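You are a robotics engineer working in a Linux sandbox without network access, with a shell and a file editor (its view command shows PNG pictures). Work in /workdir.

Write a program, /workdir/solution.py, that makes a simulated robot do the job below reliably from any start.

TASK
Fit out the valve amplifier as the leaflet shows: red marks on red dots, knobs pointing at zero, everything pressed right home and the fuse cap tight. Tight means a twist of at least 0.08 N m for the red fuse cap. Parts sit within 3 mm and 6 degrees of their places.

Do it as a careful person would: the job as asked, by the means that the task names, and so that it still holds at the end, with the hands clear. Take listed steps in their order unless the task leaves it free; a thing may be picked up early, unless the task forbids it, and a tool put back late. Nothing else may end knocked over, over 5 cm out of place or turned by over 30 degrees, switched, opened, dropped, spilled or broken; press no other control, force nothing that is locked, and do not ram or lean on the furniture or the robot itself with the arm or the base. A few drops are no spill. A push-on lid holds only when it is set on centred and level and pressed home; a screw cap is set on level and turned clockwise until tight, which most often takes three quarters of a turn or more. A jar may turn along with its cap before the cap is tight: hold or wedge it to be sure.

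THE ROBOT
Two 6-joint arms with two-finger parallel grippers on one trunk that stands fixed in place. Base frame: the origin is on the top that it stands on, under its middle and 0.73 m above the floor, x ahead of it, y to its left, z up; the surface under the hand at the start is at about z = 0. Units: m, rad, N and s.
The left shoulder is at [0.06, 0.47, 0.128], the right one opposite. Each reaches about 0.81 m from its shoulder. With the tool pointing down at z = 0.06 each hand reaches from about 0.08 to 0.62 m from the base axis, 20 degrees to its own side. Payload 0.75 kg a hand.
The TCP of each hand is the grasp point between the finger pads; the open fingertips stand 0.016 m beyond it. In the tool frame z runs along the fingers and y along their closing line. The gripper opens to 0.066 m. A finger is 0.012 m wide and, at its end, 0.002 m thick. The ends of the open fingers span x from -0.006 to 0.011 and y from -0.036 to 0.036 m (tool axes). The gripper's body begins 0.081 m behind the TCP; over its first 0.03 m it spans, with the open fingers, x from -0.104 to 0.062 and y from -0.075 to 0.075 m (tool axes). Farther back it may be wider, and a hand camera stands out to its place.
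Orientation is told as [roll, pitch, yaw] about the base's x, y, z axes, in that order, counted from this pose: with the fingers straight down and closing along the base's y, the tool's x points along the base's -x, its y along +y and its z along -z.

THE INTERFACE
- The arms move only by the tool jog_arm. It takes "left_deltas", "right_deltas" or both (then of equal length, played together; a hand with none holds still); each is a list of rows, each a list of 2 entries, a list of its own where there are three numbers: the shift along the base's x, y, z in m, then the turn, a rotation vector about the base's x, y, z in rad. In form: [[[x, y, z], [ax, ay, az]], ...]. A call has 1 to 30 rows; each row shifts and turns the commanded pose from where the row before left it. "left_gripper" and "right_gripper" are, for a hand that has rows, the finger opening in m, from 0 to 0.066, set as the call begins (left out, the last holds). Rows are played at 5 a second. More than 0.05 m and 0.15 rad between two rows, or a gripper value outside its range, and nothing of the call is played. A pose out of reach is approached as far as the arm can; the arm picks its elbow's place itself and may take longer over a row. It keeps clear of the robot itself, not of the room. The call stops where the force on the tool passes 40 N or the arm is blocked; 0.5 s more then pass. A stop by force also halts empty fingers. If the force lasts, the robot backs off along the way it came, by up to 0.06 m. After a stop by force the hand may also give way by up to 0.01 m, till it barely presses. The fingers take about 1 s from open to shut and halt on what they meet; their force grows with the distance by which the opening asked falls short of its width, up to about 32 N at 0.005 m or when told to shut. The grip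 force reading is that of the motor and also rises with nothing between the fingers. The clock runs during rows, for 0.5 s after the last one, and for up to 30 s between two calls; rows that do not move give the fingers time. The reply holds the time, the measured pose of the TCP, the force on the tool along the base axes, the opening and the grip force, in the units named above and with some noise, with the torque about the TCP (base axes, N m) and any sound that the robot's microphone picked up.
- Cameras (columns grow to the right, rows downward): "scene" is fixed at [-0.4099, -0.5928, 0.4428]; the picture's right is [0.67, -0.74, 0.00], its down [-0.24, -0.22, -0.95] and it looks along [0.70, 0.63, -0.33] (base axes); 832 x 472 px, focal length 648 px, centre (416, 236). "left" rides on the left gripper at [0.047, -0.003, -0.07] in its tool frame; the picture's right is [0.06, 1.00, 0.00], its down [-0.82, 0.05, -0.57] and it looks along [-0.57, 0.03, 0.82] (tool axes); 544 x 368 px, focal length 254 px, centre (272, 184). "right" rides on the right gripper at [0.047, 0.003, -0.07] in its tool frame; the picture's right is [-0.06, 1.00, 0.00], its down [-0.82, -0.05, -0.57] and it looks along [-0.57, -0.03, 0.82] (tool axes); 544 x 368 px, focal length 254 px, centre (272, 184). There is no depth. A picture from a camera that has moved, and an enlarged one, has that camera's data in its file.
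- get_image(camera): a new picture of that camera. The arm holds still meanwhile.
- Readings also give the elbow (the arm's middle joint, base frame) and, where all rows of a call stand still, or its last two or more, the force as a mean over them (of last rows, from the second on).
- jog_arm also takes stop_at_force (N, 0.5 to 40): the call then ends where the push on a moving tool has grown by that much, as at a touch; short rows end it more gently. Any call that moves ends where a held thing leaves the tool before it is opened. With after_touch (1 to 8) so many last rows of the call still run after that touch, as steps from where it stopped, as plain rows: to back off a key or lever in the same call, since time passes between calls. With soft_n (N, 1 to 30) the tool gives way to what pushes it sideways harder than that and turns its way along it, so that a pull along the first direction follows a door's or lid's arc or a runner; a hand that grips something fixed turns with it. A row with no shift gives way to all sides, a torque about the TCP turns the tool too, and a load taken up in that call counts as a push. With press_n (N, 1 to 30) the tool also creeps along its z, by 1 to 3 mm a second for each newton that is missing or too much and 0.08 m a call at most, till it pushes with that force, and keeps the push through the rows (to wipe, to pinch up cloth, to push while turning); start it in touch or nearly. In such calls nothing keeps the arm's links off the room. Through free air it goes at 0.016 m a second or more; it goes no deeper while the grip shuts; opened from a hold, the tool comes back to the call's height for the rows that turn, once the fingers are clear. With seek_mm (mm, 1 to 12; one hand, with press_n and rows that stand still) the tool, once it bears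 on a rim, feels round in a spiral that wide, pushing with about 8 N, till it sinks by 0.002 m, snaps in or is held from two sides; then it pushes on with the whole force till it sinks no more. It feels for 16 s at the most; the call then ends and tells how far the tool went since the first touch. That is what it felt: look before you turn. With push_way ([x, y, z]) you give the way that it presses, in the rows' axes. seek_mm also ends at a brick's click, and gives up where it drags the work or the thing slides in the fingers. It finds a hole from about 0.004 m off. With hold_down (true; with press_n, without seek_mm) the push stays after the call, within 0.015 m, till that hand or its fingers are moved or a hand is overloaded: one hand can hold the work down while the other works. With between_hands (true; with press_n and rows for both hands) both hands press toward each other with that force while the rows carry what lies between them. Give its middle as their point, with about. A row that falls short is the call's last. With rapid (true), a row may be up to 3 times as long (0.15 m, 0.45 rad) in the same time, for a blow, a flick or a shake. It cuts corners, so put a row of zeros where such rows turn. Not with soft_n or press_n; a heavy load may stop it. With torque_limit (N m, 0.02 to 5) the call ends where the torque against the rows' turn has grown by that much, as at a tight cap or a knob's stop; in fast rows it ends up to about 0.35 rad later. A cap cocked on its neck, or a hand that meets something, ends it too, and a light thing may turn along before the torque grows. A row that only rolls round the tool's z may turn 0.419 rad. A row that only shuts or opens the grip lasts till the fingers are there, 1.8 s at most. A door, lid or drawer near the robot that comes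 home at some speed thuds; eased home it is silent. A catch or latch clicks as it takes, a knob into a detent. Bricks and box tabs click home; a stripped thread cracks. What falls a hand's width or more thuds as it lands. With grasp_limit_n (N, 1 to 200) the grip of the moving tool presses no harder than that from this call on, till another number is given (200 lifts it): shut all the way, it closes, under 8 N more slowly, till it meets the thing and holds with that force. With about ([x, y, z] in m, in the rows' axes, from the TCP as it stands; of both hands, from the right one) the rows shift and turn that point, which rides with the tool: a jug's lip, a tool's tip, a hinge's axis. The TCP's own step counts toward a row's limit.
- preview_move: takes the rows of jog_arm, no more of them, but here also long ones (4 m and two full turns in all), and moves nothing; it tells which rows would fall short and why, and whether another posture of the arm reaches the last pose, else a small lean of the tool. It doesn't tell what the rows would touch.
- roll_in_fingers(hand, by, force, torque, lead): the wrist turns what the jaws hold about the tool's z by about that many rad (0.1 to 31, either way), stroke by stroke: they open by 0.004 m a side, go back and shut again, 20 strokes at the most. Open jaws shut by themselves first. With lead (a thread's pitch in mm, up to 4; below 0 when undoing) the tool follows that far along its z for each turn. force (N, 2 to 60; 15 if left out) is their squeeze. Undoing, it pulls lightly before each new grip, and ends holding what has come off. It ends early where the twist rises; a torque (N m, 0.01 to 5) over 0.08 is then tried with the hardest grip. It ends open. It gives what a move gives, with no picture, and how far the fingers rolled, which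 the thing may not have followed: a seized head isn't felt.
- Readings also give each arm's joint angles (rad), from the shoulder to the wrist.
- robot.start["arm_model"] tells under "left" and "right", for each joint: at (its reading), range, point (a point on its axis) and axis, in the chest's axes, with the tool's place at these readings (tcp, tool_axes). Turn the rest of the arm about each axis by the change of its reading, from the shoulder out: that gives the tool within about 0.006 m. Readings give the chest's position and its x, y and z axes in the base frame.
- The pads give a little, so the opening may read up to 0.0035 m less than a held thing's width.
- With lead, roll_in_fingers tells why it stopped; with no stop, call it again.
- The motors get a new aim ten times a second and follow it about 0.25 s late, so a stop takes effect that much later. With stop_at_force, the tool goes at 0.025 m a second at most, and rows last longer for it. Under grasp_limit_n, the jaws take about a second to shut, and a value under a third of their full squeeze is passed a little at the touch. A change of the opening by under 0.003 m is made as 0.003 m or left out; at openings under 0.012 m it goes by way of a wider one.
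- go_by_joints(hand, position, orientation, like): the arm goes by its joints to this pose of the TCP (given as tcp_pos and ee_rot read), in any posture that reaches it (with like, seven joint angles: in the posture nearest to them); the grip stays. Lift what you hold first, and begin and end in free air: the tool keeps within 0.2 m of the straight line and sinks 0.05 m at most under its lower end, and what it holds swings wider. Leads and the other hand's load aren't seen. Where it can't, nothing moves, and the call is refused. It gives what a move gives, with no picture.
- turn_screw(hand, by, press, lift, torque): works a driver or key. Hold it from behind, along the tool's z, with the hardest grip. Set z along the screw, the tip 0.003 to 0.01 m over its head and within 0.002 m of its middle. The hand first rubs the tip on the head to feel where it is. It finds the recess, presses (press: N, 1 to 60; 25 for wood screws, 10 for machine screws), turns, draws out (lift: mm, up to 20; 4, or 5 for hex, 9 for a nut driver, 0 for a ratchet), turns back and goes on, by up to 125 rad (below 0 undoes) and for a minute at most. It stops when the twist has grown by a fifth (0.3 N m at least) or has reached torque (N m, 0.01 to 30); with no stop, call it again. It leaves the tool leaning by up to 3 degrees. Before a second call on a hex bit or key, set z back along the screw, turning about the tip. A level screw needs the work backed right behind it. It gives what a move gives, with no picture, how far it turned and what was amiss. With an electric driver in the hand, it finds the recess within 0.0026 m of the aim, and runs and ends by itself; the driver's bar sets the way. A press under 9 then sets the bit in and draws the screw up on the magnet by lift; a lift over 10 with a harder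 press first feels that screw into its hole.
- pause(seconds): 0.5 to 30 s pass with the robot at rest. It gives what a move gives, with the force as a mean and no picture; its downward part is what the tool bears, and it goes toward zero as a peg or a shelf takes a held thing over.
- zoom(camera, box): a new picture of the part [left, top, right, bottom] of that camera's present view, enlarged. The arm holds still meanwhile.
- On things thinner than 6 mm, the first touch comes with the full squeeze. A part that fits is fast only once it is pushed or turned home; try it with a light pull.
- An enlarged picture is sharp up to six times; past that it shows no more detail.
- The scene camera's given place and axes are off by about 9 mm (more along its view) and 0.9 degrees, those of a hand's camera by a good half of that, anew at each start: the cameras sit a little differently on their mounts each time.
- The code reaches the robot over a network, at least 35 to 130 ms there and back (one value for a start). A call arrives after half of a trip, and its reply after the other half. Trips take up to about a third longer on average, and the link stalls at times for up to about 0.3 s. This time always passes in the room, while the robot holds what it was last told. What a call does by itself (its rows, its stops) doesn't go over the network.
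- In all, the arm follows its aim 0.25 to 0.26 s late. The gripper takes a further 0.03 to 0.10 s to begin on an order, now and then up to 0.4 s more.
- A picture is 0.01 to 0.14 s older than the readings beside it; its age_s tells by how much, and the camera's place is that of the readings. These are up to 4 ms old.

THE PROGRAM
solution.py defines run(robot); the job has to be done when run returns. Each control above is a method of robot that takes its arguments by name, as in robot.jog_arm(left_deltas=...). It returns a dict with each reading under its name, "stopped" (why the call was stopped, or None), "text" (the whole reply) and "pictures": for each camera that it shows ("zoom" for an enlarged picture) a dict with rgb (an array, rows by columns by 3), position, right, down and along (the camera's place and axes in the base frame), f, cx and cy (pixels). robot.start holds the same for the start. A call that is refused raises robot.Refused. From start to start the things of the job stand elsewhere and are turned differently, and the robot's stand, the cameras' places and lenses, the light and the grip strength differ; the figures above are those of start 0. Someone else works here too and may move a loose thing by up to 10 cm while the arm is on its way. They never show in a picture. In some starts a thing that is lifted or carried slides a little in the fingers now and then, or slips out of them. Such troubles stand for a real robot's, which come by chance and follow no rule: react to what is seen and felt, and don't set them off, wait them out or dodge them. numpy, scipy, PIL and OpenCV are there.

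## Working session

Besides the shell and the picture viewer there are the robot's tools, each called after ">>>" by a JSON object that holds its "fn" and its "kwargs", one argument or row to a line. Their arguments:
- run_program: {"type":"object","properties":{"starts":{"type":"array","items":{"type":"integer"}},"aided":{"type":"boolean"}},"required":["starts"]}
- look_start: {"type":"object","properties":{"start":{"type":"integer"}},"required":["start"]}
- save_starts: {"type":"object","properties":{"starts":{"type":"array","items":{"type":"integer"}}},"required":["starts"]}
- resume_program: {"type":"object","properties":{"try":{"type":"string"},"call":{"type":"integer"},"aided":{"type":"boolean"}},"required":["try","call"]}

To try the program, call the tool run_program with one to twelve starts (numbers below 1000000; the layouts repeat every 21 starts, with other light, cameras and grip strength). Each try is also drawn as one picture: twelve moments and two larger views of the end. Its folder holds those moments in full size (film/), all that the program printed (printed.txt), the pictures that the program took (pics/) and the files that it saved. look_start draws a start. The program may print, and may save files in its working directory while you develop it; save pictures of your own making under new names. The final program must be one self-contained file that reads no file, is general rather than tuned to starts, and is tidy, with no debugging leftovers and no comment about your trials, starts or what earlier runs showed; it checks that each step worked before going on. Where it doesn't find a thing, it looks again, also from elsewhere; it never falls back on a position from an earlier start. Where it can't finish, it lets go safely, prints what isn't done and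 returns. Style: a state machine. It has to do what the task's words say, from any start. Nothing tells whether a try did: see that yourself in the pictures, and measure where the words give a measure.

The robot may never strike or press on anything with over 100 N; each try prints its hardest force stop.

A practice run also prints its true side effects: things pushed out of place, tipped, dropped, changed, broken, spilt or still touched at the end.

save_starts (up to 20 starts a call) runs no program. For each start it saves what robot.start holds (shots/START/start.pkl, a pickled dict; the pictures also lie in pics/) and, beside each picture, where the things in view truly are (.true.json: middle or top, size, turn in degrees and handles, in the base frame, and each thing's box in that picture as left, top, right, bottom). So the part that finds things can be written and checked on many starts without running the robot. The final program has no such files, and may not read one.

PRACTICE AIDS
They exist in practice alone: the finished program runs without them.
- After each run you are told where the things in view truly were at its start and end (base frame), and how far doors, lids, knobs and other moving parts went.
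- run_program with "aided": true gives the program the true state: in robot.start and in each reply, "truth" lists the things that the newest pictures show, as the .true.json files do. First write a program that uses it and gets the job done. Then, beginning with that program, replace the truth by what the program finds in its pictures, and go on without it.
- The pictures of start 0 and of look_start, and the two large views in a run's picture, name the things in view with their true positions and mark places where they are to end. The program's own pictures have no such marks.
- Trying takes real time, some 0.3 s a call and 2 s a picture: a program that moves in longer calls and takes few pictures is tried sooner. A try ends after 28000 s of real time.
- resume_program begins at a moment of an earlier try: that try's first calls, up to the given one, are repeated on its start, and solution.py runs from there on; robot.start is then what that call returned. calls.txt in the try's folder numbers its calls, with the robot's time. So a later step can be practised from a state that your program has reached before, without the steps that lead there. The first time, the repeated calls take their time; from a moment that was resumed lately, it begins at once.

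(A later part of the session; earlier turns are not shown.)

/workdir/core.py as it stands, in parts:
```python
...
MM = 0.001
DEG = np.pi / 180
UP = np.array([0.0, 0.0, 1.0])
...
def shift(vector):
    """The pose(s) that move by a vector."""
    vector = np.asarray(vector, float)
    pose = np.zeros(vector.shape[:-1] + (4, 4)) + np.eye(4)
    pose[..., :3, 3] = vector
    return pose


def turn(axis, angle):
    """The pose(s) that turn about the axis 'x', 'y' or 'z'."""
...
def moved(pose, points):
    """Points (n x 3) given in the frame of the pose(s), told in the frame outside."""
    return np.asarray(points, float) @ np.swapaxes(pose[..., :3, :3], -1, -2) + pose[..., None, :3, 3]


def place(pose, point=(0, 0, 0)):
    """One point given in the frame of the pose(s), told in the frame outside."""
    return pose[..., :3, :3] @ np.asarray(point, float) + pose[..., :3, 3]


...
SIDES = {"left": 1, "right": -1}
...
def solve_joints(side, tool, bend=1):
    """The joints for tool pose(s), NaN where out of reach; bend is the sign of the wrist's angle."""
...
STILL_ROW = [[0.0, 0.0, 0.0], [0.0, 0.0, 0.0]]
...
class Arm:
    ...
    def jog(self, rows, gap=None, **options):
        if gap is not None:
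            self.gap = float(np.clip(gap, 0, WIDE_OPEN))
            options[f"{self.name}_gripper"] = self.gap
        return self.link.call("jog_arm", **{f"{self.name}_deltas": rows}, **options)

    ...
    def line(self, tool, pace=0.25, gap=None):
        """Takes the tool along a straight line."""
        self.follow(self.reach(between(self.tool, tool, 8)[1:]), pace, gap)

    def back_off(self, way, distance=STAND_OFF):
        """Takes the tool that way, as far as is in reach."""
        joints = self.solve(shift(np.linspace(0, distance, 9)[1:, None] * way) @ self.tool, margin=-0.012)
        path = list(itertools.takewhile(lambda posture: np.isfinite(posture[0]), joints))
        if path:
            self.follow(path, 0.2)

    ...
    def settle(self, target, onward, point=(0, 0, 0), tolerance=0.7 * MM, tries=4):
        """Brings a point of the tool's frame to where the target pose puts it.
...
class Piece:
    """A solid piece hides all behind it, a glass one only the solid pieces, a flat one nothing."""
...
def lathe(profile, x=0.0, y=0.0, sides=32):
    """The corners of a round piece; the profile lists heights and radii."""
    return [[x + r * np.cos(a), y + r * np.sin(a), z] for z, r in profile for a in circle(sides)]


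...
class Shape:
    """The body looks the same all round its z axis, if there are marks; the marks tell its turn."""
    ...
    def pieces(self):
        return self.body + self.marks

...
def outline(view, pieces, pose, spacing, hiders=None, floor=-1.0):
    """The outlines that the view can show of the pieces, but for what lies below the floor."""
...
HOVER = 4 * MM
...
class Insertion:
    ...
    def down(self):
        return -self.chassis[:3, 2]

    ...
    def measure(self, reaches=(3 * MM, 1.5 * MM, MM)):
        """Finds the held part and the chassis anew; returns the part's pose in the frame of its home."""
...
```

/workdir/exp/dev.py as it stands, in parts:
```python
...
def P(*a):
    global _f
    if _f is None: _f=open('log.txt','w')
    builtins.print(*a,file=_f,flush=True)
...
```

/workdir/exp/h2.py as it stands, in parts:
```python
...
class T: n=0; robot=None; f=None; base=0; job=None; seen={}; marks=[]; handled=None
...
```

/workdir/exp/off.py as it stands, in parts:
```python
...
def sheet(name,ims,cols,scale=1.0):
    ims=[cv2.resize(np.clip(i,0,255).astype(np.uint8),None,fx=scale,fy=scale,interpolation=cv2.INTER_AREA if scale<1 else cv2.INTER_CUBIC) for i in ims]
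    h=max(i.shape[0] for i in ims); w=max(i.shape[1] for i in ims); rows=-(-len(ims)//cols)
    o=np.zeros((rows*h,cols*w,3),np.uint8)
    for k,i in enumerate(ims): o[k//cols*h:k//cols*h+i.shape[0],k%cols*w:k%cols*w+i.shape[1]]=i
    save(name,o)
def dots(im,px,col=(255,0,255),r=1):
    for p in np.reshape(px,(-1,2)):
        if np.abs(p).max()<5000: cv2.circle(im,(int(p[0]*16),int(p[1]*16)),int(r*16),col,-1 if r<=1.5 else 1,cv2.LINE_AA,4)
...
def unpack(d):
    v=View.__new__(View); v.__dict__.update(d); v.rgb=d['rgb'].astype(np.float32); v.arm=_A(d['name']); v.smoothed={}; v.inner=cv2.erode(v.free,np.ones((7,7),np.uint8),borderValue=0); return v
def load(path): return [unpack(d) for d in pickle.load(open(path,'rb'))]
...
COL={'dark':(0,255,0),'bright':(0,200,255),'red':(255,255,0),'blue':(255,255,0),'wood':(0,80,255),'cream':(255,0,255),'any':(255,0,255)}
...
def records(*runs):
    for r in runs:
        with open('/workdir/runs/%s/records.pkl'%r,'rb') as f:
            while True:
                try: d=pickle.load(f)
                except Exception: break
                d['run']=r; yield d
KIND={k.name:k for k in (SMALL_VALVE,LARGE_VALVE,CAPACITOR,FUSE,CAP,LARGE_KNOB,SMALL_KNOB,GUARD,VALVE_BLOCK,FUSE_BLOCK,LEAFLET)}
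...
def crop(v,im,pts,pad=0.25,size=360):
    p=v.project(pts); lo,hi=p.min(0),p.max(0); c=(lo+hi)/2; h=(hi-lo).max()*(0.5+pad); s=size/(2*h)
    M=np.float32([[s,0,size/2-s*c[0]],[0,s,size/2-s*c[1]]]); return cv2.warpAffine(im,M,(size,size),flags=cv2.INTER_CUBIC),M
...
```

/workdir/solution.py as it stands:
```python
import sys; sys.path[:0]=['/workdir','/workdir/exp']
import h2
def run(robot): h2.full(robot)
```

```bash
cd /workdir && cat exp/dev.py | head -80; ls runs/025*; python3 st.py 025 | cut -c1-170
```

```text
import sys; sys.path[:0]=['/workdir']
import numpy as np, pickle, time, builtins
np.set_printoptions(precision=2,suppress=True,linewidth=200)
_f=None
def P(*a):
    global _f
    if _f is None: _f=open('log.txt','w')
    builtins.print(*a,file=_f,flush=True)
def slim(r): return {k:v for k,v in r.items() if k not in('pictures','arm_model')}
class Spy:
    """wraps the robot: logs all calls, keeps truth"""
    def __init__(s,robot): s.r=robot; s.start=robot.start; s.Refused=robot.Refused; s.calls=[]; s.truth={}; s.note(robot.start); s.hook=None; s.t=robot.start.get('t',0)
    def note(s,r):
        by={}
        for t in r.get('truth') or []: by.setdefault(t['name'],[]).append(t)
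        s.truth.update(by); s.fresh=by
    def __getattr__(s,name):
        f=getattr(s.r,name)
        def g(**k):
            r=f(**k); s.calls.append((name,k,slim(r))); s.note(r); s.t=r.get('t',s.t)
            if s.hook: s.hook(name,k,r)
            return r
        return g
    def save(s): pickle.dump(s.calls,open('calls.pkl','wb'))
def pack(v,**k):
    return dict(rgb=v.rgb.astype(np.uint8),focal=v.focal,centre=v.centre,size=v.size,name=v.arm.name,motors=v.motors,opening=v.opening,tool=v.tool,pose=v.pose,free=v.free,**k)
def guarded(f):
    import traceback
    def run(robot):
        robot=Spy(robot)
        try: f(robot)
        except Exception: P(traceback.format_exc()); builtins.print('EXC',traceback.format_exc().splitlines()[-1])
        finally: robot.save()
    return run
runs/025_start22:
calls.pkl
calls.txt
cp
film
film.png
log.txt
pics
printed.txt
records.pkl
solution.py
t

runs/025_start23:
calls.pkl
calls.txt
cp
film
film.png
log.txt
pics
printed.txt
records.pkl
solution.py
t

runs/025_start25:
calls.pkl
calls.txt
cp
film
film.png
log.txt
pics
printed.txt
records.pkl
solution.py
t

runs/025_start26:
calls.pkl
calls.txt
cp
film
film.png
log.txt
pics
printed.txt
records.pkl
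solution.py
t
# 025_start22
   [111|189] SETBACK SURVEY Missing the small valve is not where it was | survey:2406
   [155|264] SETBACK SURVEY Missing the small knob is not where it was | survey:2406
   [211|355] MOVED large valve [0.466, 0.329, 0.059] -109.0 0 -> [0.466, 0.331, 0.116] -108.0 0
   [275|434] !! stopped in row 8 (left hand): the force on the tool passed its limit at 40 N (the readings are from after the stop); the commanded pose i
   [308|481] SETBACK CARRY Setback there is no place for the small valve as it is held | carry:2448 choose_place:1899
   [350|520] SETBACK FINISH Setback there is no place to set the small valve down | put_away:2548
   [352|526] PRINT Not done: small valve, large valve, capacitor, fuse, fuse cap, large knob, small knob, guard
   [355|526] END cpu 91 rss 283
   done: svalv/nosnap/P1
# 025_start23
   [117|189] SETBACK SURVEY Missing the small knob is not where it was | survey:2406
   [162|257] SETBACK SURVEY Missing the large knob is not where it was | survey:2406
   [245|390] SETBACK SET_DOWN Setback the small valve met something 9 mm above its resting place | set_down:2456 set_down:2042
   [277|437] SETBACK LOCATE Missing the small valve is not where it was | locate:2436 locate:1937
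   [336|514] !! stopped in row 5 (left hand): the force on the tool passed its limit at 45 N (the readings are from after the stop); the commanded pose i
   [384|594] SETBACK LOCATE Setback the mark of the small valve does not show | locate:2438
   [407|621] SETBACK LOCATE Missing the small valve is not where it was | locate:2433
   [485|749] MOVED beech valve block [0.305, 0.27, 0.011] -90.0 0 -> [0.304, 0.273, 0.011] -91.0 0
   [534|812] MOVED small cream knob [0.161, 0.131, 0.01] -153.0 0 -> [0.16, 0.137, 0.01] -154.0 0
   [608|912] SETBACK LOCATE Missing the large valve is not where it was | locate:2436 locate:1937
   [702|1059] SETBACK TAKE Setback no hand can take the large valve from where it is | take:2443 choose_grip:1889
   [735|1113] SETBACK LOCATE Missing the large valve is not where it was | locate:2433
   [821|1229] END cpu 164 rss 287
   done: svalv/L8 svalv/L2
# 025_start25
   [314|439] SETBACK PRESS Setback the small valve does not go into its place | press:2468 lift:2228
   [577|788] SETBACK TAKE Setback no hand can take the large valve from where it is | take:2443 choose_grip:1889
   [609|817] SETBACK LOCATE Missing the large valve is not where it was | locate:2433
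   [690|909] PRINT Not done: large valve, capacitor, fuse, fuse cap, large knob, small knob, guard
   [693|909] END cpu 76 rss 271
   done: svalv svalv/L3/T1
# 025_start26
   [114|180] SETBACK SURVEY Missing the capacitor is not where it was | survey:2406
   [469|660] SETBACK PRESS Setback the small valve does not go into its place | press:2468 lift:2228
   [694|946] SETBACK LOCATE Setback the mark of the large valve does not show | locate:2438
   [803|1070] SETBACK CHOOSE Missing the capacitor is not where it was | choose:2425
   [862|1147] MOVED blue can capacitor [0.188, 0.268, 0.017] 68.0 90 -> [0.188, 0.268, 0.017] 61.0 90
   [868|1156] SETBACK SET_DOWN Missing the valve block is not where it was | set_down:2456 set_down:2032 follow_block:2021
   [1020|1400] SETBACK CARRY Setback there is no place for the capacitor as it is held | carry:2448 choose_place:1899
   [1044|1431] SETBACK FINISH Setback there is no place to set the capacitor down | put_away:2548
   [1046|1436] PRINT Not done: capacitor, fuse, fuse cap, large knob, small knob, guard
   [1049|1436] END cpu 157 rss 287
   done: svalv svalv lvalv/L2/T3
```

```bash
cd /workdir && grep -n "== \(ALIGN\|PRESS\|CARRY\)" runs/025_start25/log.txt | head -30; awk '/== CARRY/{c++} c>=1' runs/025_start25/log.txt | sed 's/  */ /g' | cut -c1-190 | head -90
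```

```text
25:[127|218] == CARRY small valve cpu 47
29:[138|229] == ALIGN small valve cpu 48
31:[141|231] == PRESS small valve cpu 48
58:[174|274] == CARRY small valve cpu 49
82:[205|314] == CARRY small valve cpu 50
86:[217|334] == ALIGN small valve cpu 51
88:[220|336] == PRESS small valve cpu 51
97:[231|346] == ALIGN small valve cpu 51
99:[237|354] == PRESS small valve cpu 51
106:[246|362] == ALIGN small valve cpu 51
109:[258|379] == PRESS small valve cpu 52
116:[267|388] == ALIGN small valve cpu 52
119:[278|403] == PRESS small valve cpu 52
127:[288|412] == ALIGN small valve cpu 52
129:[292|416] == PRESS small valve cpu 53
136:[301|424] == ALIGN small valve cpu 53
138:[306|430] == PRESS small valve cpu 53
150:[320|448] == CARRY small valve cpu 53
154:[333|469] == ALIGN small valve cpu 54
157:[344|484] == PRESS small valve cpu 54
165:[354|493] == ALIGN small valve cpu 54
167:[361|504] == PRESS small valve cpu 54
176:[372|514] == ALIGN small valve cpu 55
179:[383|529] == PRESS small valve cpu 55
187:[393|538] == ALIGN small valve cpu 55
189:[399|546] == PRESS small valve cpu 55
198:[410|556] == ALIGN small valve cpu 55
201:[424|577] == PRESS small valve cpu 56
209:[434|586] == ALIGN small valve cpu 56
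211:[441|596] == PRESS small valve cpu 56
[127|218] == CARRY small valve cpu 47
[127|218] place cost=0.101 index=-1
[130|220] held [17] small valve 0.56 d [ 0.1 -0. -0.1 -0. -0.4 -0.2] (slid 0.57 kept 0.56)
[137|228] measure [18, 19] small valve 0.52 d [-0.2 0.3 -1.1 -0.9 -0.2 0. ] marks [16, 34] ERR [-0. -0.1 27.8 -0.5 -0.4 0.2] TRUE [-0. 1. 44.] yaw 0 tilt 0
[138|229] == ALIGN small valve cpu 48
[141|231] measure [20, 21] small valve 0.56 d [-0.1 0.2 0.2 0.4 0. 0.5] marks [14, 34] ERR [-0.1 -0. 5.5 0.1 0.1 0.3] TRUE [ 1. 1. 22.] yaw 0 tilt 1
[141|231] == PRESS small valve cpu 48
 push F0 left 21.6 [-0.3 0.2 21.6 3.2 -2. 2. ] [ 0.4 -0.5 2.1] 
 push F0 left 19.1 [-0. -0.3 19.1 3.2 -2. 1.9] [ 0.3 -0.9 2.8] 
 push F0 left 15.4 [-0.3 -0.1 15.4 3.2 -2. 1.9] [0.6 0. 1.7] 
 push F0 left 13.5 [-0.2 -0.1 13.5 3.2 -2. -0.1] [-1.1 0.3 4.7] 
 push F0 left 12.7 [-0.2 -0.2 12.7 1.3 -2.2 -0.6] [-0.5 0.9 6.4] 
 push F2 left 8.9 [ 0. -0. 8.9 0.6 -6.2 3.1] [-2. 2.8 5. ] 
 push F2 left 8.5 [ 0.1 -0.1 8.5 0.6 -6.2 3.1] [-2.7 2.5 9.5] 
 push F5 left 7.2 [ 0. 0.1 7.2 -3. -9.5 2. ] [-2.3 2.4 12.1] 
 push F5 left 7.2 [ 0.1 0.1 7.2 -1.1 -9.4 2.5] [-2.7 3.2 13.1] 
 push F8 left 6.9 [ 0.2 0. 6.9 -1.9 -11.4 6.3] [-2.6 1.5 15.6] 
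 push F10 left 6.7 [ 0.2 0.1 6.7 -2.1 -9.4 4.3] [-2.9 3.3 16.9] 
[153|243] !! snap
 push F12 left 2.4 [ 0.3 0.3 2.4 1.8 -9.2 3.3] [-0.5 -0.7 20.1] snap
 push F10 left 2.4 [ 0.3 0.3 2.4 1.8 -9.2 3.3] [-2.5 3. 18. ] 
[157|250] == CHECK small valve cpu 48
[159|250] inspect [22, 23] small valve 0.63 d [ 0.2 -0.2 -0.1 -0.1 0.5 -0. ] marks [14, 29] ERR [ 0.1 -0.2 -0. -0.2 0.4 -0. ] TRUE [1. 0. 1.] yaw -1 tilt 1
[159|250] DONE small valve legs 1 snapped True presses 0 tries 0 TRUE [1. 0. 1.] yaw -1 tilt 1
[159|250] == CHOOSE small valve cpu 48
[159|250] == LOCATE small valve cpu 48
[164|258] locate [24] small valve 0.68 d [ 0.1 0.5 0.6 1. 1.2 -0. ] 
[164|258] mark [25] small valve 0.68 d [ -0. -0.3 0. -0.2 0.3 101.4] mark 0.69 26
[164|258] == TAKE small valve cpu 48
[164|258] grip left cost 4.30 h36 w28 tilt 45 eye [ 87. -11. 51.]
[167|262] last look [26] small valve 0.63 d [ 1.1 0.4 1.3 -0.2 0.3 -0. ] 
[172|272] closed 27.3 F 32.8 miss [-0.5 -1.2 -1.6 0.4 -0.3 -0. ]
[174|274] held [27] small valve 0.55 d [ 0.6 2.1 -1.2 0.5 -0.3 2.5] (slid 0.59 kept 0.55)
[174|274] == CARRY small valve cpu 49
[174|274] place cost=2.492 index=1
[174|274] == SET_DOWN small valve cpu 49
[178|283] held [28] small valve 0.51 d [-0.2 0.1 0.1 -0.1 0.1 4.3] (slid 0.55 kept 0.51)
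[179|283] block [29] valve block 0.56 d [ 0.3 3.5 -0.1 0.1 -0. 1.2] 
[181|288] above rest [ 0.5 -0.1 21. -0.2 0. -0.1]
 push F0 left 23.8 [-0.1 -0. 23.8 0.8 3. -4.9] [0.4 0.1 1. ] 
 push F0 left 22.0 [-0.4 -0.3 22. 0.1 2.1 -0.2] [ 1.2 -0.3 1.1] 
 push F0 left 20.4 [-0.5 -0. 20.4 2.9 3. -2.1] [-0.1 -0.1 2. ] 
 push F0 left 18.4 [-0.9 0. 18.4 4.3 2.9 0.5] [ 0.8 -0.2 1.7] 
 push F0 left 16.0 [-0.9 0.3 16. 4.2 1.9 1.5] [0. 0.3 0.9] 
 push F0 left 13.0 [-1.7 0.6 13. 7.9 7.8 1.9] [-0.5 0.9 0.4] 
 push F0 left 10.8 [-0.5 -0.4 10.8 4.3 4.9 0.4] [ 0.1 -0.7 2.3] 
 push F0 left 8.7 [-0.4 -0.3 8.7 4.2 3. 2.4] [0.4 0.3 2.1] 
 push F0 left 6.9 [-0.8 0.1 6.9 5.6 3.9 1. ] [0.7 0.1 1.5] 
 push F0 left 6.0 [-0.8 -0.1 6. 2.9 5. -0.2] [ 1.2 -1.3 6.2] 
[194|303] == LOCATE small valve cpu 50
[197|304] locate [30] small valve 0.65 d [ -0.1 -0.7 0.8 -0.2 -0.1 -16.2] 
[197|304] mark [31] small valve 0.60 d [-0.5 0.2 -0.6 0.1 -0.2 15.3] mark 0.48 23
[197|304] == TAKE small valve cpu 50
[197|304] grip left cost 0.29 h36 w28 tilt 15 eye [ 62. -28. 87.]
[200|306] last look [32] small valve 0.60 d [ 0.3 -0.5 0.3 -0.3 -0.1 0. ] 
[203|311] closed 26.4 F 33.1 miss [-1.2 1.5 -1.4 -0.4 0. 0.2]
[205|314] held [33] small valve 0.55 d [-1.9 0. 0.2 0.7 0.8 4.4] (slid 0.56 kept 0.55)
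[205|314] == CARRY small valve cpu 50
[205|314] place cost=0.449 index=-1
[209|324] held [34] small valve 0.47 d [-0.2 -0.1 -0.2 -0.3 0.2 1.8] (slid 0.48 kept 0.47)
[216|333] measure [35, 36] small valve 0.52 d [-0.7 0.1 -1. -0.4 -0.4 0.3] marks [15, 24] ERR [ 0.4 1.2 23.9 -0.6 -0.2 0.5] TRUE [ 2. 2. 40.] yaw 1 tilt 1
[217|334] == ALIGN small valve cpu 51
[220|336] measure [37, 38] small valve 0.55 d [-0. 0.2 -0. 0.3 0. -1.6] marks [16, 17] ERR [ 0.3 0.5 4.6 0.5 0. -1.8] TRUE [ 1. 0. 22.] yaw 0 tilt 1
[220|336] == PRESS small valve cpu 51
 push F0 left 22.6 [-2.2 0.2 22.6 -1. -3.5 -5. ] [-2.7 4.1 0. ] 
 push F0 left 21.9 [-2.2 0.2 21.9 0.2 -2. -4.5] [-3.7 6. -0.2] 
 push F2 left 19.3 [-2.2 -1.4 19.2 -4.8 -1.9 -1.2] [ 0.6 -0.2 2.2] 
 push F2 left 18.4 [-2.2 -1.1 18.3 -4.8 -1.9 0.7] [ 3.2 -6.1 8.5] 
 push F5 left 18.4 [-2. -1.1 18.3 -5.3 -2.7 0.5] [-1.3 0.2 8.1] 
 push F8 left 18.4 [-2. -1.1 18.3 -5.3 -2.7 0.5] [-3.1 4. 8.4] 
 push F10 left 18.4 [-2. -1.1 18.3 -8.1 -3.1 -2. ] [ 1.2 -4.3 16.3] 
[231|346] measure [39, 40] small valve 0.52 d [ 0. -0.1 0.1 0.1 -0.1 1.4] marks [16, 22] ERR [ 1.1 -2.7 20.9 0.3 -0.5 1.2] TRUE [ 2. -2. 38.] yaw 2 tilt 0
[231|346] == ALIGN small valve cpu 51
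[237|354] measure [41, 42] small valve 0.56 d [-0.1 0.2 -0.1 0.1 0.2 -1.6] marks [15, 17] ERR [-0.3 0.1 3.2 0.1 0.6 -1.7] TRUE [ 1. 0. 20.] yaw 1 tilt 1
[237|354] == PRESS small valve cpu 51
 push F0 left 20.1 [-1. -0.4 20.1 2. -4.7 -1.3] [ 0.6 -0.5 0.5] 
 push F0 left 17.7 [-1.1 -0.6 17.7 -0.1 -0.8 0.1] [ 0.8 -2.6 2.1] 
 push F0 left 17.4 [-0.5 -0.7 17.3 -1.2 -2.4 -0.3] [-0.2 0.6 2. ] 
 push F2 left 16.6 [-0.1 -0.2 16.6 -2.4 -3.9 0.2] [ 1.7 -3.5 10.3] 
 push F5 left 16.5 [-0.1 -0.2 16.5 -2.4 -3.9 0.2] [-0.1 -2.6 13.4] 
[246|362] measure [43, 44] small valve 0.53 d [-0.2 -0.1 -0. -0.1 -0.1 2.9] marks [15, 20] ERR [-0.3 -0.4 15. -0. 0.1 2.9] TRUE [ 1. 0. 32.] yaw 3 tilt 1
[246|362] == ALIGN small valve cpu 51
[251|369] measure [45, 46] small valve 0.57 d [ 0.2 0.2 -0. 0. 0. -3.2] marks [15, 18] ERR [ 1. 0.4 3.4 0.2 0. -3.3] TRUE [ 2. 1. 20.] yaw 0 tilt 1
[258|379] measure [47, 48] small valve 0.54 d [-0.1 0.1 0.1 0.4 0.3 -1.2] marks [14, 18] ERR [ 2.1 0.2 3.8 0.4 0.2 -1.2] TRUE [ 3. 0. 21.] yaw 3 tilt 1
[258|379] == PRESS small valve cpu 52
 push F0 left 18.9 [-1.5 -0.3 18.9 7.5 -1.2 -8.2] [-0.9 1.4 0.6] 
 push F0 left 18.6 [-1.2 -0.3 18.6 6.1 -1.4 -6.4] [ 0.9 -2.9 9.6] 
 push F2 left 18.6 [-1.1 -0.3 18.6 3.9 -4.6 -1.4] [-3.4 4.2 7.2] 
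 push F5 left 18.6 [-1.1 -0.2 18.6 5. -3. -0.9] [-3.7 5.3 10.7] 
 push F8 left 18.5 [-1.2 -0.2 18.5 3.1 -4. 1.6] [ 1.6 -3. 17. ] 
```

```bash
cd /workdir && grep -l "seek_mm" -r exp runs/*/solution.py 2>/dev/null | head; ls runs | tr '\n' ' '; cat > exp/j1.py <<'E'
import sys; sys.path[:0]=['/workdir','/workdir/exp']
from off import *
run,a,b=sys.argv[1],int(sys.argv[2]),int(sys.argv[3]); name=sys.argv[4]; side=SIDES[name]
calls=pickle.load(open('/workdir/runs/%s/calls.pkl'%run,'rb'))
def pose(r):
    p=shift(r[name+'_tcp_pos']); p[:3,:3]=Rotation.from_euler('xyz',r[name+'_ee_rot']).as_matrix(); return p@turn('y',np.pi)
cmd=None; ref=None
np.set_printoptions(precision=1,suppress=True,linewidth=200)
for i,(n,k,r) in enumerate(calls,1):
    if i<a or i>b or name+'_tcp_pos' not in r: continue
    p=pose(r); q=solve_joints(side,p)
    if cmd is None: cmd=p.copy(); ref=q; p0=p
    elif n=='jog_arm' and name+'_deltas' in k:
        for s,t in k[name+'_deltas']:
            cmd[:3,3]+=s; cmd[:3,:3]=Rotation.from_rotvec(t).as_matrix()@cmd[:3,:3]
    c=solve_joints(side,cmd)
    print(i,n[:4],len(k.get(name+'_deltas',[])),'t%.1f'%r['t'],'cmd',(c-ref)*1e3,'q',(q-ref)*1e3,'lag',(c-q)*1e3,'p',(p-p0)[:3,3]*1e3)
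E
python3 exp/j1.py 025_start25 216 246 left | sed 's/  */ /g'
```

```text
003_start2 004_start5 005_start5 006_start14 006_start5 006_start6 007_start5 007_start9 008_start3 008_start8 009_start3 010_start3 011_start3 012_start2 012_start3 013_start2 014_start2 014_start3 015_start3 016_start21 016_start24 017_start24 018_start24 019_start24 020_start24 021_start24 022_start24 023_start24 024_start24 025_start22 025_start23 025_start25 025_start26 217 jog_ 2 t334.0 cmd [0. 0. 0. 0. 0. 0.] q [0. 0. 0. 0. 0. 0.] lag [0. 0. 0. 0. 0. 0.] p [0. 0. 0.]
218 jog_ 6 t335.8 cmd [ -2.4 17.4 53. 1.9 -63.1 -14.5] q [ -4.4 -0.2 63.9 7.1 -70.6 -14.9] lag [ 2. 17.6 -10.8 -5.2 7.5 0.4] p [ -0.2 -1.1 -18.8]
221 jog_ 2 t337.0 cmd [ 6.6 35.8 40.3 -13.4 -51.5 -38.3] q [ -4.4 -0.1 66.1 -1.5 -65.1 -40.8] lag [ 11.1 35.9 -25.8 -11.9 13.6 2.5] p [ -2.5 -0.6 -19.8]
222 jog_ 2 t338.0 cmd [ 6.6 36.3 42.7 -13.4 -54.4 -38.9] q [ -4.1 2.5 63.9 -2.3 -63.7 -40.5] lag [ 10.7 33.8 -21.2 -11.1 9.3 1.6] p [ -2.4 -0.7 -20.5]
223 jog_ 2 t339.0 cmd [ 6.6 43.8 46.7 -14.2 -56.5 -39.2] q [ -4.3 5.5 66.6 -5.2 -72.6 -45.9] lag [ 10.9 38.3 -19.9 -9. 16.2 6.6] p [ -2.4 -2. -23.1]
224 jog_ 2 t339.9 cmd [ 6.6 45.3 52.8 -14.2 -63.8 -40.9] q [ -3.9 5.1 70.2 -5.3 -75.5 -48.2] lag [ 10.6 40.1 -17.5 -8.9 11.7 7.3] p [ -2.4 -1.7 -24. ]
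225 jog_ 2 t340.9 cmd [ 6.6 52.9 57.2 -15.1 -66.5 -41.3] q [ -3.9 4.5 71.3 -4.9 -76.8 -48.3] lag [ 10.6 48.4 -14.1 -10.1 10.4 7. ] p [ -2.3 -1.7 -24. ]
226 jog_ 2 t341.9 cmd [ 6.6 60. 59.6 -15.9 -66.6 -41.2] q [ -3.9 4.5 71.3 -4.9 -76.8 -48.3] lag [ 10.6 55.4 -11.7 -11. 10.3 7.1] p [ -2.3 -1.7 -24. ]
227 jog_ 2 t342.9 cmd [ 6.6 67. 62. -16.8 -66.7 -41.1] q [ -3.4 1. 77.2 -5.7 -82.4 -46.4] lag [ 10.1 66. -15.3 -11.1 15.7 5.3] p [ -2.3 -1.5 -24. ]
228 jog_ 3 t344.1 cmd [ 3. 21.9 61.7 -15.1 -73.1 -42.4] q [ -3.8 0.9 77.4 -5.8 -82.4 -46.8] lag [ 6.9 21. -15.6 -9.3 9.3 4.5] p [ -2.5 -1.6 -24. ]
229 jog_ 5 t345.7 cmd [ 2.6 -2.7 3.3 -13.2 -10.8 -22.5] q [ -4.6 -6.8 19.9 -6.1 -17.2 -31.1] lag [ 7.2 4.1 -16.6 -7.1 6.4 8.6] p [-3.2 -1.5 -2.7]
232 jog_ 7 t347.9 cmd [ 10.5 34.7 41. -6.9 -54.6 -5.1] q [ -1.3 -0.3 48.2 -6.2 -59.7 -19.1] lag [11.8 34.9 -7.3 -0.7 5. 14. ] p [ -0.5 -2.5 -14.8]
233 jog_ 8 t350.1 cmd [ 11.4 43. 43.4 -9.6 -52.7 -10.1] q [ -1.4 1.9 68.3 -7.2 -70.6 -13.5] lag [ 12.7 41.1 -24.9 -2.4 17.9 3.4] p [ -1.9 -0.7 -21.8]
234 jog_ 8 t352.3 cmd [ 12.3 47.9 27.7 -5.2 -40.5 -11.2] q [ -1.1 10.5 45.7 -0.5 -55. -12.1] lag [ 13.4 37.4 -18. -4.7 14.4 0.8] p [ 0.2 -1.4 -19.3]
235 jog_ 8 t354.5 cmd [ 13. 44.5 34.4 -7.6 -44.1 -13.5] q [ -1. 12.9 45.9 -0.5 -52.1 -12.6] lag [ 14. 31.6 -11.5 -7.2 8. -0.9] p [ -0.1 -0.8 -20.5]
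238 jog_ 2 t355.8 cmd [ 13.4 44.4 41.2 -15.9 -52.4 -40.2] q [ -1.4 10.5 56.3 -5.6 -61.4 -43.8] lag [ 14.8 33.9 -15.1 -10.3 9. 3.7] p [ -1.3 -1.1 -22.6]
239 jog_ 2 t356.8 cmd [ 13.4 45.6 46. -15.9 -58.3 -41.5] q [ 0.3 12.6 59.6 -10. -66.6 -44.3] lag [ 13.1 33. -13.6 -5.9 8.3 2.9] p [ -1.2 -1.2 -24.9]
240 jog_ 2 t357.7 cmd [ 13.4 47. 51.2 -15.9 -64.8 -42.9] q [ 0.9 12.3 61.5 -9.2 -70.1 -44.2] lag [ 12.6 34.8 -10.3 -6.7 5.3 1.3] p [ -0.7 -1.2 -25.3]
241 jog_ 2 t358.7 cmd [ 13.4 54.5 54.3 -16.7 -65.9 -43. ] q [ 1.6 10. 68.3 -8.4 -76.2 -45.4] lag [ 11.8 44.5 -14. -8.3 10.3 2.4] p [ -0.4 -0.7 -26.1]
242 jog_ 2 t359.7 cmd [ 13.4 62.2 58.2 -17.5 -68.2 -43.4] q [ 1.6 10. 68.5 -8.4 -76.5 -45.5] lag [ 11.8 52.2 -10.3 -9.1 8.3 2.1] p [ -0.4 -0.7 -26.2]
243 jog_ 3 t360.9 cmd [ 12.1 37.3 53. -14. -66.8 -43. ] q [ 1.3 8.9 70.2 -8. -77.9 -45.9] lag [ 10.8 28.3 -17.2 -5.9 11.1 2.9] p [ -0.5 -0.7 -26.1]
244 jog_ 5 t362.5 cmd [ 11.9 11.7 -3.8 -11.8 -5.3 -23.2] q [ 0.6 9.4 11.2 -6.2 -14. -31.6] lag [ 11.3 2.3 -15. -5.6 8.8 8.4] p [-0.5 -0.8 -8.5]
```

```bash
cd /workdir && ls runs/025_start25/cp | sort -n | tr '\n' ' ' && cat >> exp/h2.py <<'E'
def custom(run,call,f):
    @guarded
    def go(robot):
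        T.robot=robot; T.base=call; robot.hook=hook
        T.job=j=pickle.load(open('/workdir/runs/%s/cp/%d.pkl'%(run,call),'rb')); j.cell.link.robot=robot
        f(j)
    return go
E
cat > solution.py <<'E'
import sys; sys.path[:0]=['/workdir','/workdir/exp']
from h2 import *
def f(j):
    ins=j.insertion; arm=ins.arm
    for dx,dy,yaw in [(0,0,0),(2,0,0),(0,2,0),(-1.5,-1.5,0),(0,0,3),(1.5,-1.5,-3),(-3,0,0),(0,0,5)]:
        for _ in range(2):
            h=ins.kind.depth+HOVER
            tgt=ins.chassis@shift(UP*h+[dx*MM,dy*MM,0])@ins.home@turn('z',yaw*DEG)@arm.grip.pose
            arm.line(tgt,0.12); arm.settle(tgt,ins.down,ins.foot); ins.measure()
        p0=place(arm.tool,ins.foot); t0=T.robot.t
        r=arm.jog([STILL_ROW]*3,press_n=10,seek_mm=3,push_way=ins.down.tolist())
        P('SEEK',(dx,dy,yaw),'moved',(place(arm.tool,ins.foot)-p0)*1000,'t %.1f'%(T.robot.t-t0),r['stopped'],'|',r['text'][:420].replace('\n',' '))
        ins.measure((5*MM,3*MM,1.5*MM,MM))
        if ins.snapped: break
        arm.lead=np.zeros(6)
        arm.back_off(-ins.down,0.025); ins.measure((5*MM,3*MM,1.5*MM))
run=custom('025_start25',220,f)
E
```

```text
0.pkl 74.pkl 114.pkl 119.pkl 127.pkl 138.pkl 141.pkl 157.pkl 159.pkl 164.pkl 174.pkl 194.pkl 197.pkl 205.pkl 217.pkl 220.pkl 231.pkl 237.pkl 246.pkl 258.pkl 267.pkl 278.pkl 288.pkl 292.pkl 301.pkl 306.pkl 314.pkl 320.pkl 333.pkl 344.pkl 354.pkl 361.pkl 372.pkl 383.pkl 393.pkl 399.pkl 410.pkl 424.pkl 434.pkl 441.pkl 448.pkl 449.pkl 455.pkl 476.pkl 482.pkl 492.pkl 504.pkl 529.pkl 539.pkl 554.pkl 570.pkl 572.pkl 577.pkl 581.pkl 584.pkl 588.pkl 591.pkl 595.pkl 598.pkl 602.pkl 605.pkl 609.pkl 613.pkl 654.pkl 659.pkl 664.pkl 667.pkl 671.pkl 674.pkl 678.pkl 681.pkl 685.pkl 688.pkl 
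```

>>> {"fn": "resume_program", "kwargs": {
  "try": "025_start25",
  "call": 220,
  "aided": true
}}

```text
start 25: the program ran to its end; ended at 617 s after 145 calls; force stops 0; side effects: va small0 is still touched; picture: runs/026_start25/film.png
truly, at the start (base frame, m): amplifier chassis middle [0.341, 0.004, 0.048], turned -91.0 degrees; small valve middle [0.167, 0.332, 0.015], turned -45.0 degrees; small valve middle [0.272, 0.237, 0.05], turned -120.0 degrees; large valve middle [0.407, 0.259, 0.018], turned 132.0 degrees; blue can capacitor middle [0.034, 0.187, 0.017], turned 95.0 degrees; red fuse cap middle [0.236, -0.302, 0.011], turned 33.0 degrees; large cream knob middle [0.11, 0.046, 0.01], turned 156.0 degrees; small cream knob middle [0.213, 0.149, 0.01], turned -179.0 degrees; valve guard middle [0.383, -0.273, 0.032], turned -135.0 degrees; beech valve block middle [0.305, 0.27, 0.011], turned -90.0 degrees; beech fuse block middle [0.16, -0.057, 0.008], turned -97.0 degrees; leaflet middle [0.584, 0.02, 0.133], turned -90.0 degrees; green dotted key middle [0.365, -0.398, 0.009], turned -89.0 degrees
truly, at the end (base frame, m): amplifier chassis middle [0.341, 0.004, 0.048], turned -91.0 degrees; small valve middle [0.349, 0.056, 0.105], turned -82.0 degrees; small valve middle [0.369, 0.107, 0.08], turned -92.0 degrees; large valve middle [0.407, 0.259, 0.018], turned 132.0 degrees; blue can capacitor middle [0.034, 0.187, 0.017], turned 95.0 degrees; red fuse cap middle [0.236, -0.302, 0.011], turned 33.0 degrees; large cream knob middle [0.11, 0.046, 0.01], turned 156.0 degrees; small cream knob middle [0.213, 0.149, 0.01], turned -179.0 degrees; valve guard middle [0.383, -0.273, 0.032], turned -135.0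 degrees; leaflet middle [0.584, 0.02, 0.133], turned -90.0 degrees; beech valve block middle [0.305, 0.27, 0.011], turned -90.0 degrees; beech fuse block middle [0.16, -0.057, 0.008], turned -97.0 degrees; green dotted key middle [0.365, -0.398, 0.009], turned -89.0 degrees; purple dotted key middle [0.365, -0.452, 0.009], turned -90.0 degrees
```

```bash
cd /workdir; sed 's/  */ /g' runs/026_start25/log.txt | sed 's/small valve//; s/ d \[[^]]*\]//' | cut -c1-520 | awk '/SEEK/{print prev; print; getline; print; next}{prev=$0}' | head -40
```

```text
[230|348] measure [3, 4]  0.55 marks [14, 17] ERR [ 0.4 0.5 5. -0.1 0.3 1.6] TRUE [ 2. 1. 22.] yaw 3 tilt 1
SEEK (0, 0, 0) moved [-0.58 -0.28 -7.27] t 18.0 None | t: 365.6 left_tcp_pos: [0.3665, 0.0592, 0.1014] left_ee_rot: [-0.026, -0.242, 0.963] left_wrist_force: [5.3, -7.2, 10.0] left_mean force: [1.35, -1.14, 9.25] left_moment: [-0.05, -0.09, -0.02] left_opening: 0.0264 left_finger_force: 33.2 left_joint angles: [1.019, 0.641, 0.0, 1.058, -0.232, 1.518, 2.0] left_elbow: [0.1791, 0.2771, 0.3331] right_tcp_pos: [0.4711, -0.0549, 0.1752] right_ee_rot: [-0.941, -0.506, -2.96] 
[233|366] measure [5, 6]  0.56 marks [13, 15] ERR [ 0. 0.3 -2.2 2. -0.4 0.4] TRUE [ 1. -1. 14.] yaw 3 tilt 2
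[249|387] measure [11, 12]  0.55 marks [14, 19] ERR [ 2.4 -0.2 4.4 0.3 0.1 -0.2] TRUE [ 4. 0. 21.] yaw 2 tilt 0
SEEK (2, 0, 0) moved [ 0.28 1.33 -8.49] t 17.8 None | t: 404.7 left_tcp_pos: [0.3673, 0.0578, 0.0997] left_ee_rot: [-0.002, -0.234, 0.927] left_wrist_force: [-2.5, 2.9, 3.4] left_mean force: [-0.67, 0.33, 9.22] left_moment: [-0.24, -0.09, -0.76] left_opening: 0.0264 left_finger_force: 32.5 left_joint angles: [1.014, 0.658, 0.0, 1.03, -0.218, 1.538, 1.957] left_elbow: [0.1819, 0.2742, 0.3288] right_tcp_pos: [0.4709, -0.0543, 0.1741] right_ee_rot: [-0.941, -0.508, -2.958]
[252|405] measure [13, 14]  0.59 marks [13, 15] ERR [ 0.1 0.4 -4.1 1.5 1.1 -1.7] TRUE [ 2. 0. 12.] yaw 1 tilt 1
[270|441] !! stopped in row 3 (left hand): it sank and bears again, or is held from two sides; the commanded pose is now the measured one 
SEEK (0, 2, 0) moved [ -2.14 0.63 -16.14] t 14.2 stopped in row 3 (left hand): it sank and bears again, or is held from two sides; the commanded pose is now the measured one | t: 441.3 left_tcp_pos: [0.366, 0.0601, 0.0941] left_ee_rot: [-0.038, -0.211, 0.915] left_wrist_force: [-0.5, 1.4, -0.9] left_mean force: [1.44, -1.71, 8.97] left_moment: [-0.11, 0.06, -0.07] left_opening: 0.0264 left_finger_force: 33.0 left_joint angles: [1.011, 0.613, 0.0, 1.126, -0.211, 1.443, 1.953] left_elbow: [0.178, 0.2818, 0.339] right
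[272|441] measure [21, 22]  0.63 marks [13, 16] ERR [ 0.2 0.3 -9.5 2.5 -1. -1.3] TRUE [-0. -1. 6.] yaw 0 tilt 3
[288|462] measure [27, 28]  0.58 marks [15, 18] ERR [-1.2 -1.3 2.8 -0.8 0.2 0.2] TRUE [-0. 0. 20.] yaw 2 tilt 1
SEEK (-1.5, -1.5, 0) moved [ 1.56 -1.87 -13.51] t 18.5 None | t: 480.8 left_tcp_pos: [0.369, 0.0588, 0.0934] left_ee_rot: [0.016, -0.189, 0.895] left_wrist_force: [2.4, -6.1, 6.5] left_mean force: [0.21, -1.18, 9.17] left_moment: [-0.03, 0.02, 0.09] left_opening: 0.0264 left_finger_force: 33.4 left_joint angles: [0.993, 0.656, 0.0, 1.047, -0.175, 1.513, 1.908] left_elbow: [0.1859, 0.2771, 0.329] right_tcp_pos: [0.4711, -0.054, 0.1751] right_ee_rot: [-0.943, -0.506, -2.955] righ
[291|481] measure [29, 30]  0.64 marks [13, 15] ERR [ 0.3 0.2 -10.1 -0.5 0.2 -2.2] TRUE [1. 1. 6.] yaw 0 tilt 1
[306|500] measure [35, 36]  0.58 marks [14, 19] ERR [-1.1 -0.1 4.5 0.1 0.8 5.8] TRUE [ 1. 0. 22.] yaw 7 tilt 1
SEEK (0, 0, 3) moved [ 0.07 -1.66 -6. ] t 17.9 None | t: 517.5 left_tcp_pos: [0.3684, 0.0581, 0.1022] left_ee_rot: [0.01, -0.203, 0.963] left_wrist_force: [-7.4, 8.5, 11.8] left_mean force: [-2.02, 1.09, 9.32] left_moment: [0.26, 0.3, -0.05] left_opening: 0.0261 left_finger_force: 32.9 left_joint angles: [0.998, 0.665, 0.0, 1.005, -0.182, 1.559, 1.972] left_elbow: [0.1859, 0.2749, 0.3269] right_tcp_pos: [0.4711, -0.054, 0.1748] right_ee_rot: [-0.943, -0.506, -2.957] rig
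[309|518] measure [37, 38]  0.59 marks [13, 16] ERR [ 0.4 0.3 -1.5 0.5 1.1 3.4] TRUE [ 2. 0. 14.] yaw 6 tilt 2
[327|548] !! stopped in row 3 (left hand): it sank and bears again, or is held from two sides; the commanded pose is now the measured one 
SEEK (1.5, -1.5, -3) moved [ 0.64 2.44 -16.91] t 6.4 stopped in row 3 (left hand): it sank and bears again, or is held from two sides; the commanded pose is now the measured one | t: 548.3 left_tcp_pos: [0.3679, 0.0598, 0.0925] left_ee_rot: [-0.012, -0.188, 0.838] left_wrist_force: [-0.6, 0.5, -0.7] left_mean force: [0.09, -0.97, 7.56] left_moment: [-0.11, 0.0, 0.02] left_opening: 0.0261 left_finger_force: 32.9 left_joint angles: [0.998, 0.621, 0.0, 1.112, -0.185, 1.447, 1.861] left_elbow: [0.1809, 0.2832, 0.3369] 
[329|548] measure [45, 46]  0.64 marks [12, 16] ERR [ 0.3 0.3 -10.8 0.9 -0.2 -3.1] TRUE [1. 0. 6.] yaw -1 tilt 0
[343|580] !! stopped in row 3 (left hand): it sank and bears again, or is held from two sides; the commanded pose is now the measured one 
SEEK (-3, 0, 0) moved [ 0.26 -3.37 -9.23] t 18.0 stopped in row 3 (left hand): it sank and bears again, or is held from two sides; the commanded pose is now the measured one | t: 580.4 left_tcp_pos: [0.3667, 0.0604, 0.0973] left_ee_rot: [-0.042, -0.192, 0.868] left_wrist_force: [0.3, 1.7, -0.5] left_mean force: [1.09, -1.23, 8.67] left_moment: [-0.12, -0.01, -0.11] left_opening: 0.0261 left_finger_force: 33.4 left_joint angles: [1.004, 0.595, 0.0, 1.141, -0.195, 1.424, 1.897] left_elbow: [0.177, 0.2861, 0.343] righ
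[345|580] measure [53, 54]  0.60 marks [13, 15] ERR [ 0.2 0.4 -6. 2.5 -0.9 -1.7] TRUE [-0. -1. 10.] yaw 1 tilt 2
[359|597] measure [59, 60]  0.56 marks [15, 17] ERR [-0.1 0.2 3.5 -0.1 -0.1 5.1] TRUE [ 1. 0. 20.] yaw 8 tilt 1
SEEK (0, 0, 5) moved [-1.39 -2.07 -5.01] t 17.8 None | t: 615.1 left_tcp_pos: [0.3652, 0.0584, 0.1024] left_ee_rot: [-0.043, -0.187, 1.035] left_wrist_force: [8.6, -6.6, 11.6] left_mean force: [1.23, -0.32, 9.17] left_moment: [0.08, -0.29, -0.04] left_opening: 0.0261 left_finger_force: 33.0 left_joint angles: [1.005, 0.618, 0.0, 1.086, -0.187, 1.485, 2.056] left_elbow: [0.1789, 0.282, 0.3381] right_tcp_pos: [0.4711, -0.0538, 0.1745] right_ee_rot: [-0.941, -0.508, -2.956]
[362|615] measure [61, 62]  0.54 marks [13, 16] ERR [-0.1 0.3 -0.7 4.5 1.8 8.7] TRUE [ 2. -3. 16.] yaw 11 tilt 4
```

```bash
cd /workdir && cat > exp/y1.py <<'E'
import sys; sys.path[:0]=['/workdir','/workdir/exp']
from off import *
ims=[]
for d in records('026_start25'):
    if d['tag']=='measure' and d['n'][0] in (3,11):
        k=KIND[d['kind']]
        for p in d['views']:
            v=unpack(p); low=Shape([Piece(lathe([(-17,17),(18,17)]),'dark')])
            im,M=crop(v,(255*(v.rgb/255)**0.6).astype(np.uint8),moved(d['pose'],low.corners),0.05,480)
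            ims.append(im.copy())
            L=outline(v,k.shape.pieces,d['pose'],1.0*MM)
            for q,o in zip(L.pixels@M[:,:2].T+M[:,2],L.owners): dots(im,q,COL[k.shape.pieces[o].look],1.0)
            ims.append(im)
sheet('a.png',ims,4)
E
python3 exp/y1.py
```

```text
(no output)
```

View /workdir/v/a.png

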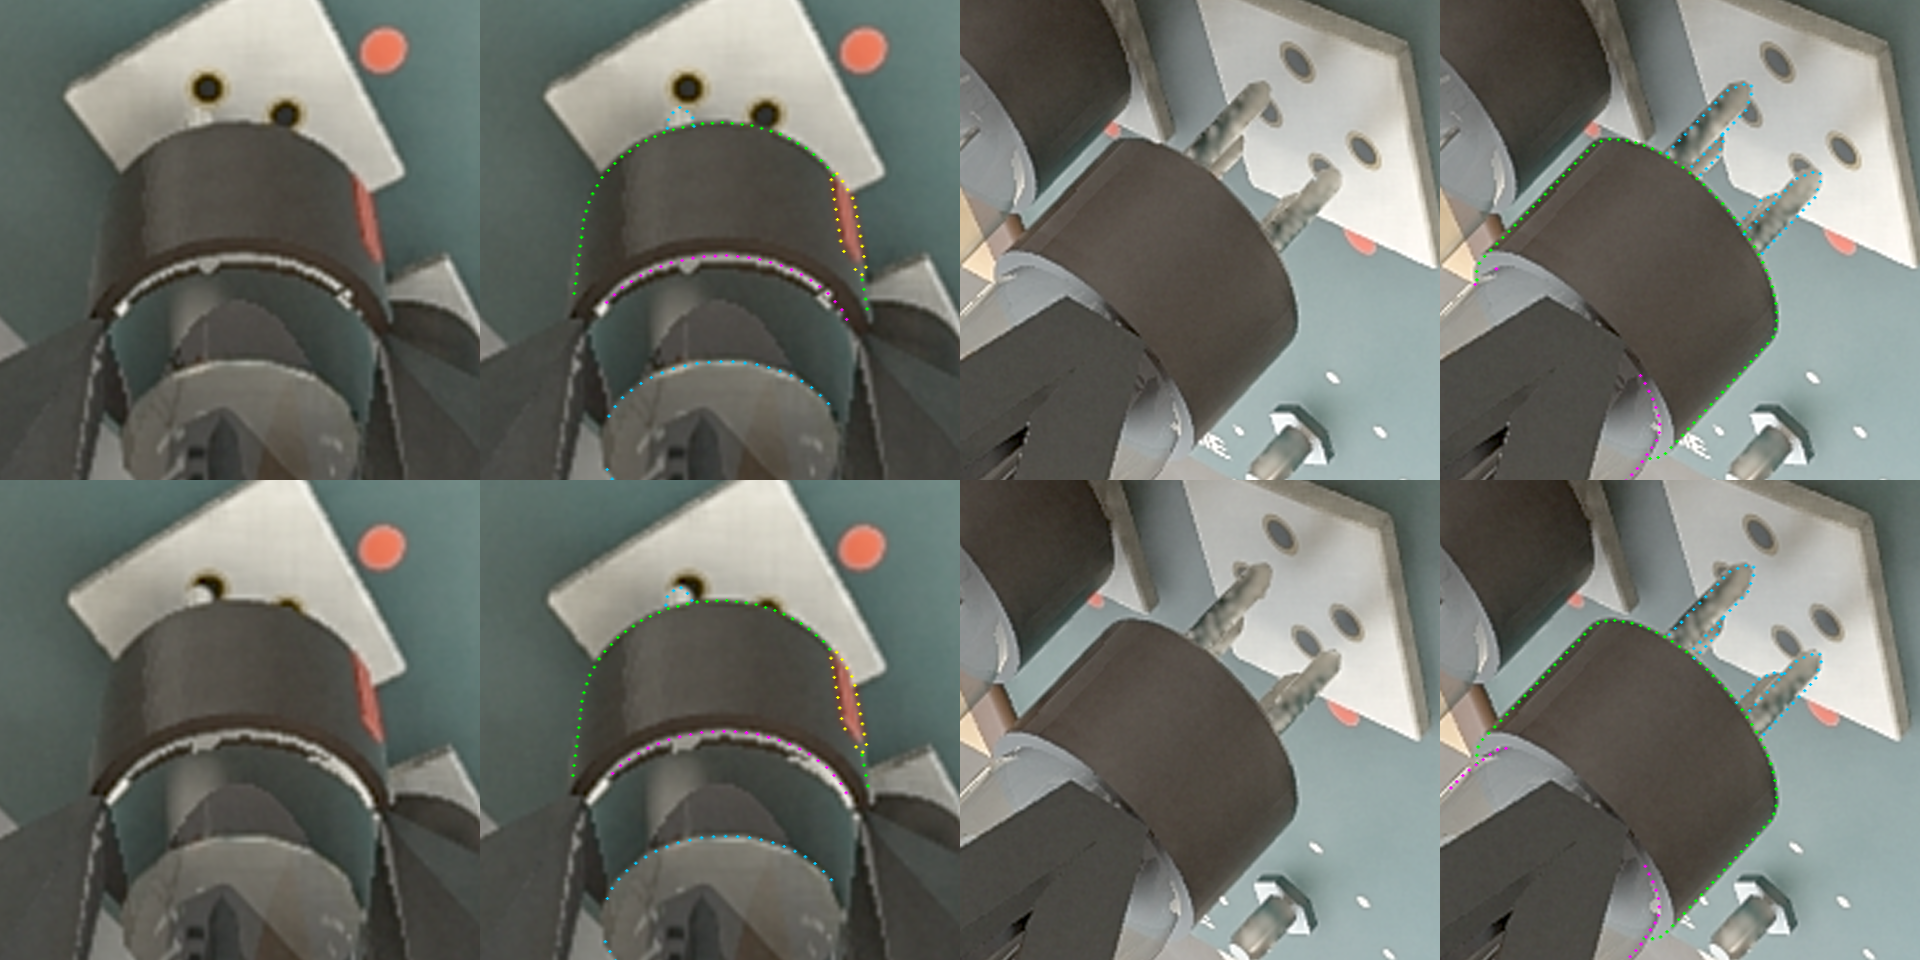

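```bash
cd /workdir && cat > exp/y2.py <<'E'
import sys,re,glob,collections,numpy as np
for f in sorted(glob.glob('/workdir/runs/02[5-9]*/log.txt')):
    rows=[];
    for l in open(f):
        if '== CARRY' in l: rows.append([])
        m=re.search(r'measure \[.*?\] (\w+ \w+) (\S+) .*ERR \[(.*?)\] TRUE \[(.*?)\] yaw (\S+) tilt (\S+)',l)
        if m:
            if not rows: rows.append([])
            e=np.array(m[3].split(),float); t=np.array(m[4].split(),float); rows[-1].append((m[1],e[5]-float(m[5]),e[0]-t[0],e[1]-t[1],e[2]+16-t[2]))
    for r in rows:
        if r: a=np.array([x[1:] for x in r]); print(f.split('/')[-2],r[0][0],len(r),'bias',a.mean(0).round(1),'sd',a.std(0).round(1))
E
python3 exp/y2.py
```

```text
025_start22 small valve 5 bias [-98.  133.8 257.8  84.9] sd [ 0.9  0.8  0.4 14.9]
025_start23 small valve 2 bias [ 0.9 -0.4 -0.7 -0.9] sd [0.2 0.8 0.5 0.1]
025_start23 small valve 2 bias [ 0.1  0.  -0.2 -0.3] sd [0.4 0.  0.  0.6]
025_start25 small valve 2 bias [ 0.2 -0.6 -1.  -0.4] sd [0.  0.6 0.1 0.1]
025_start25 small valve 14 bias [-1.8 -1.1 -0.4 -0.8] sd [1.3 0.3 0.5 0.4]
025_start25 small valve 15 bias [-1.9 -1.3 -0.  -0.7] sd [0.9 0.9 0.9 0.5]
025_start25 small valve 9 bias [ 0.8 -0.9 -0.8 -0.8] sd [1.6 1.2 1.3 0.3]
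025_start26 small valve 2 bias [-0.2  0.6  0.1 -0. ] sd [0.2 0.1 0.2 0.3]
025_start26 small valve 25 bias [-7.4 -0.4 -0.1 -0.7] sd [2.6 0.5 0.4 0.5]
025_start26 small valve 20 bias [-5.2 -0.4 -0.2 -0.6] sd [2.  0.5 0.3 0.5]
025_start26 small valve 3 bias [-0.6 -0.4 -0.4 -0.7] sd [1.2 0.3 0.1 0.6]
025_start26 large valve 10 bias [ 1.1 -0.4  0.1 -0.5] sd [0.9 0.6 0.3 0.4]
026_start25 small valve 32 bias [-1.7 -1.2  0.1 -0.5] sd [1.  0.8 1.  0.6]
```

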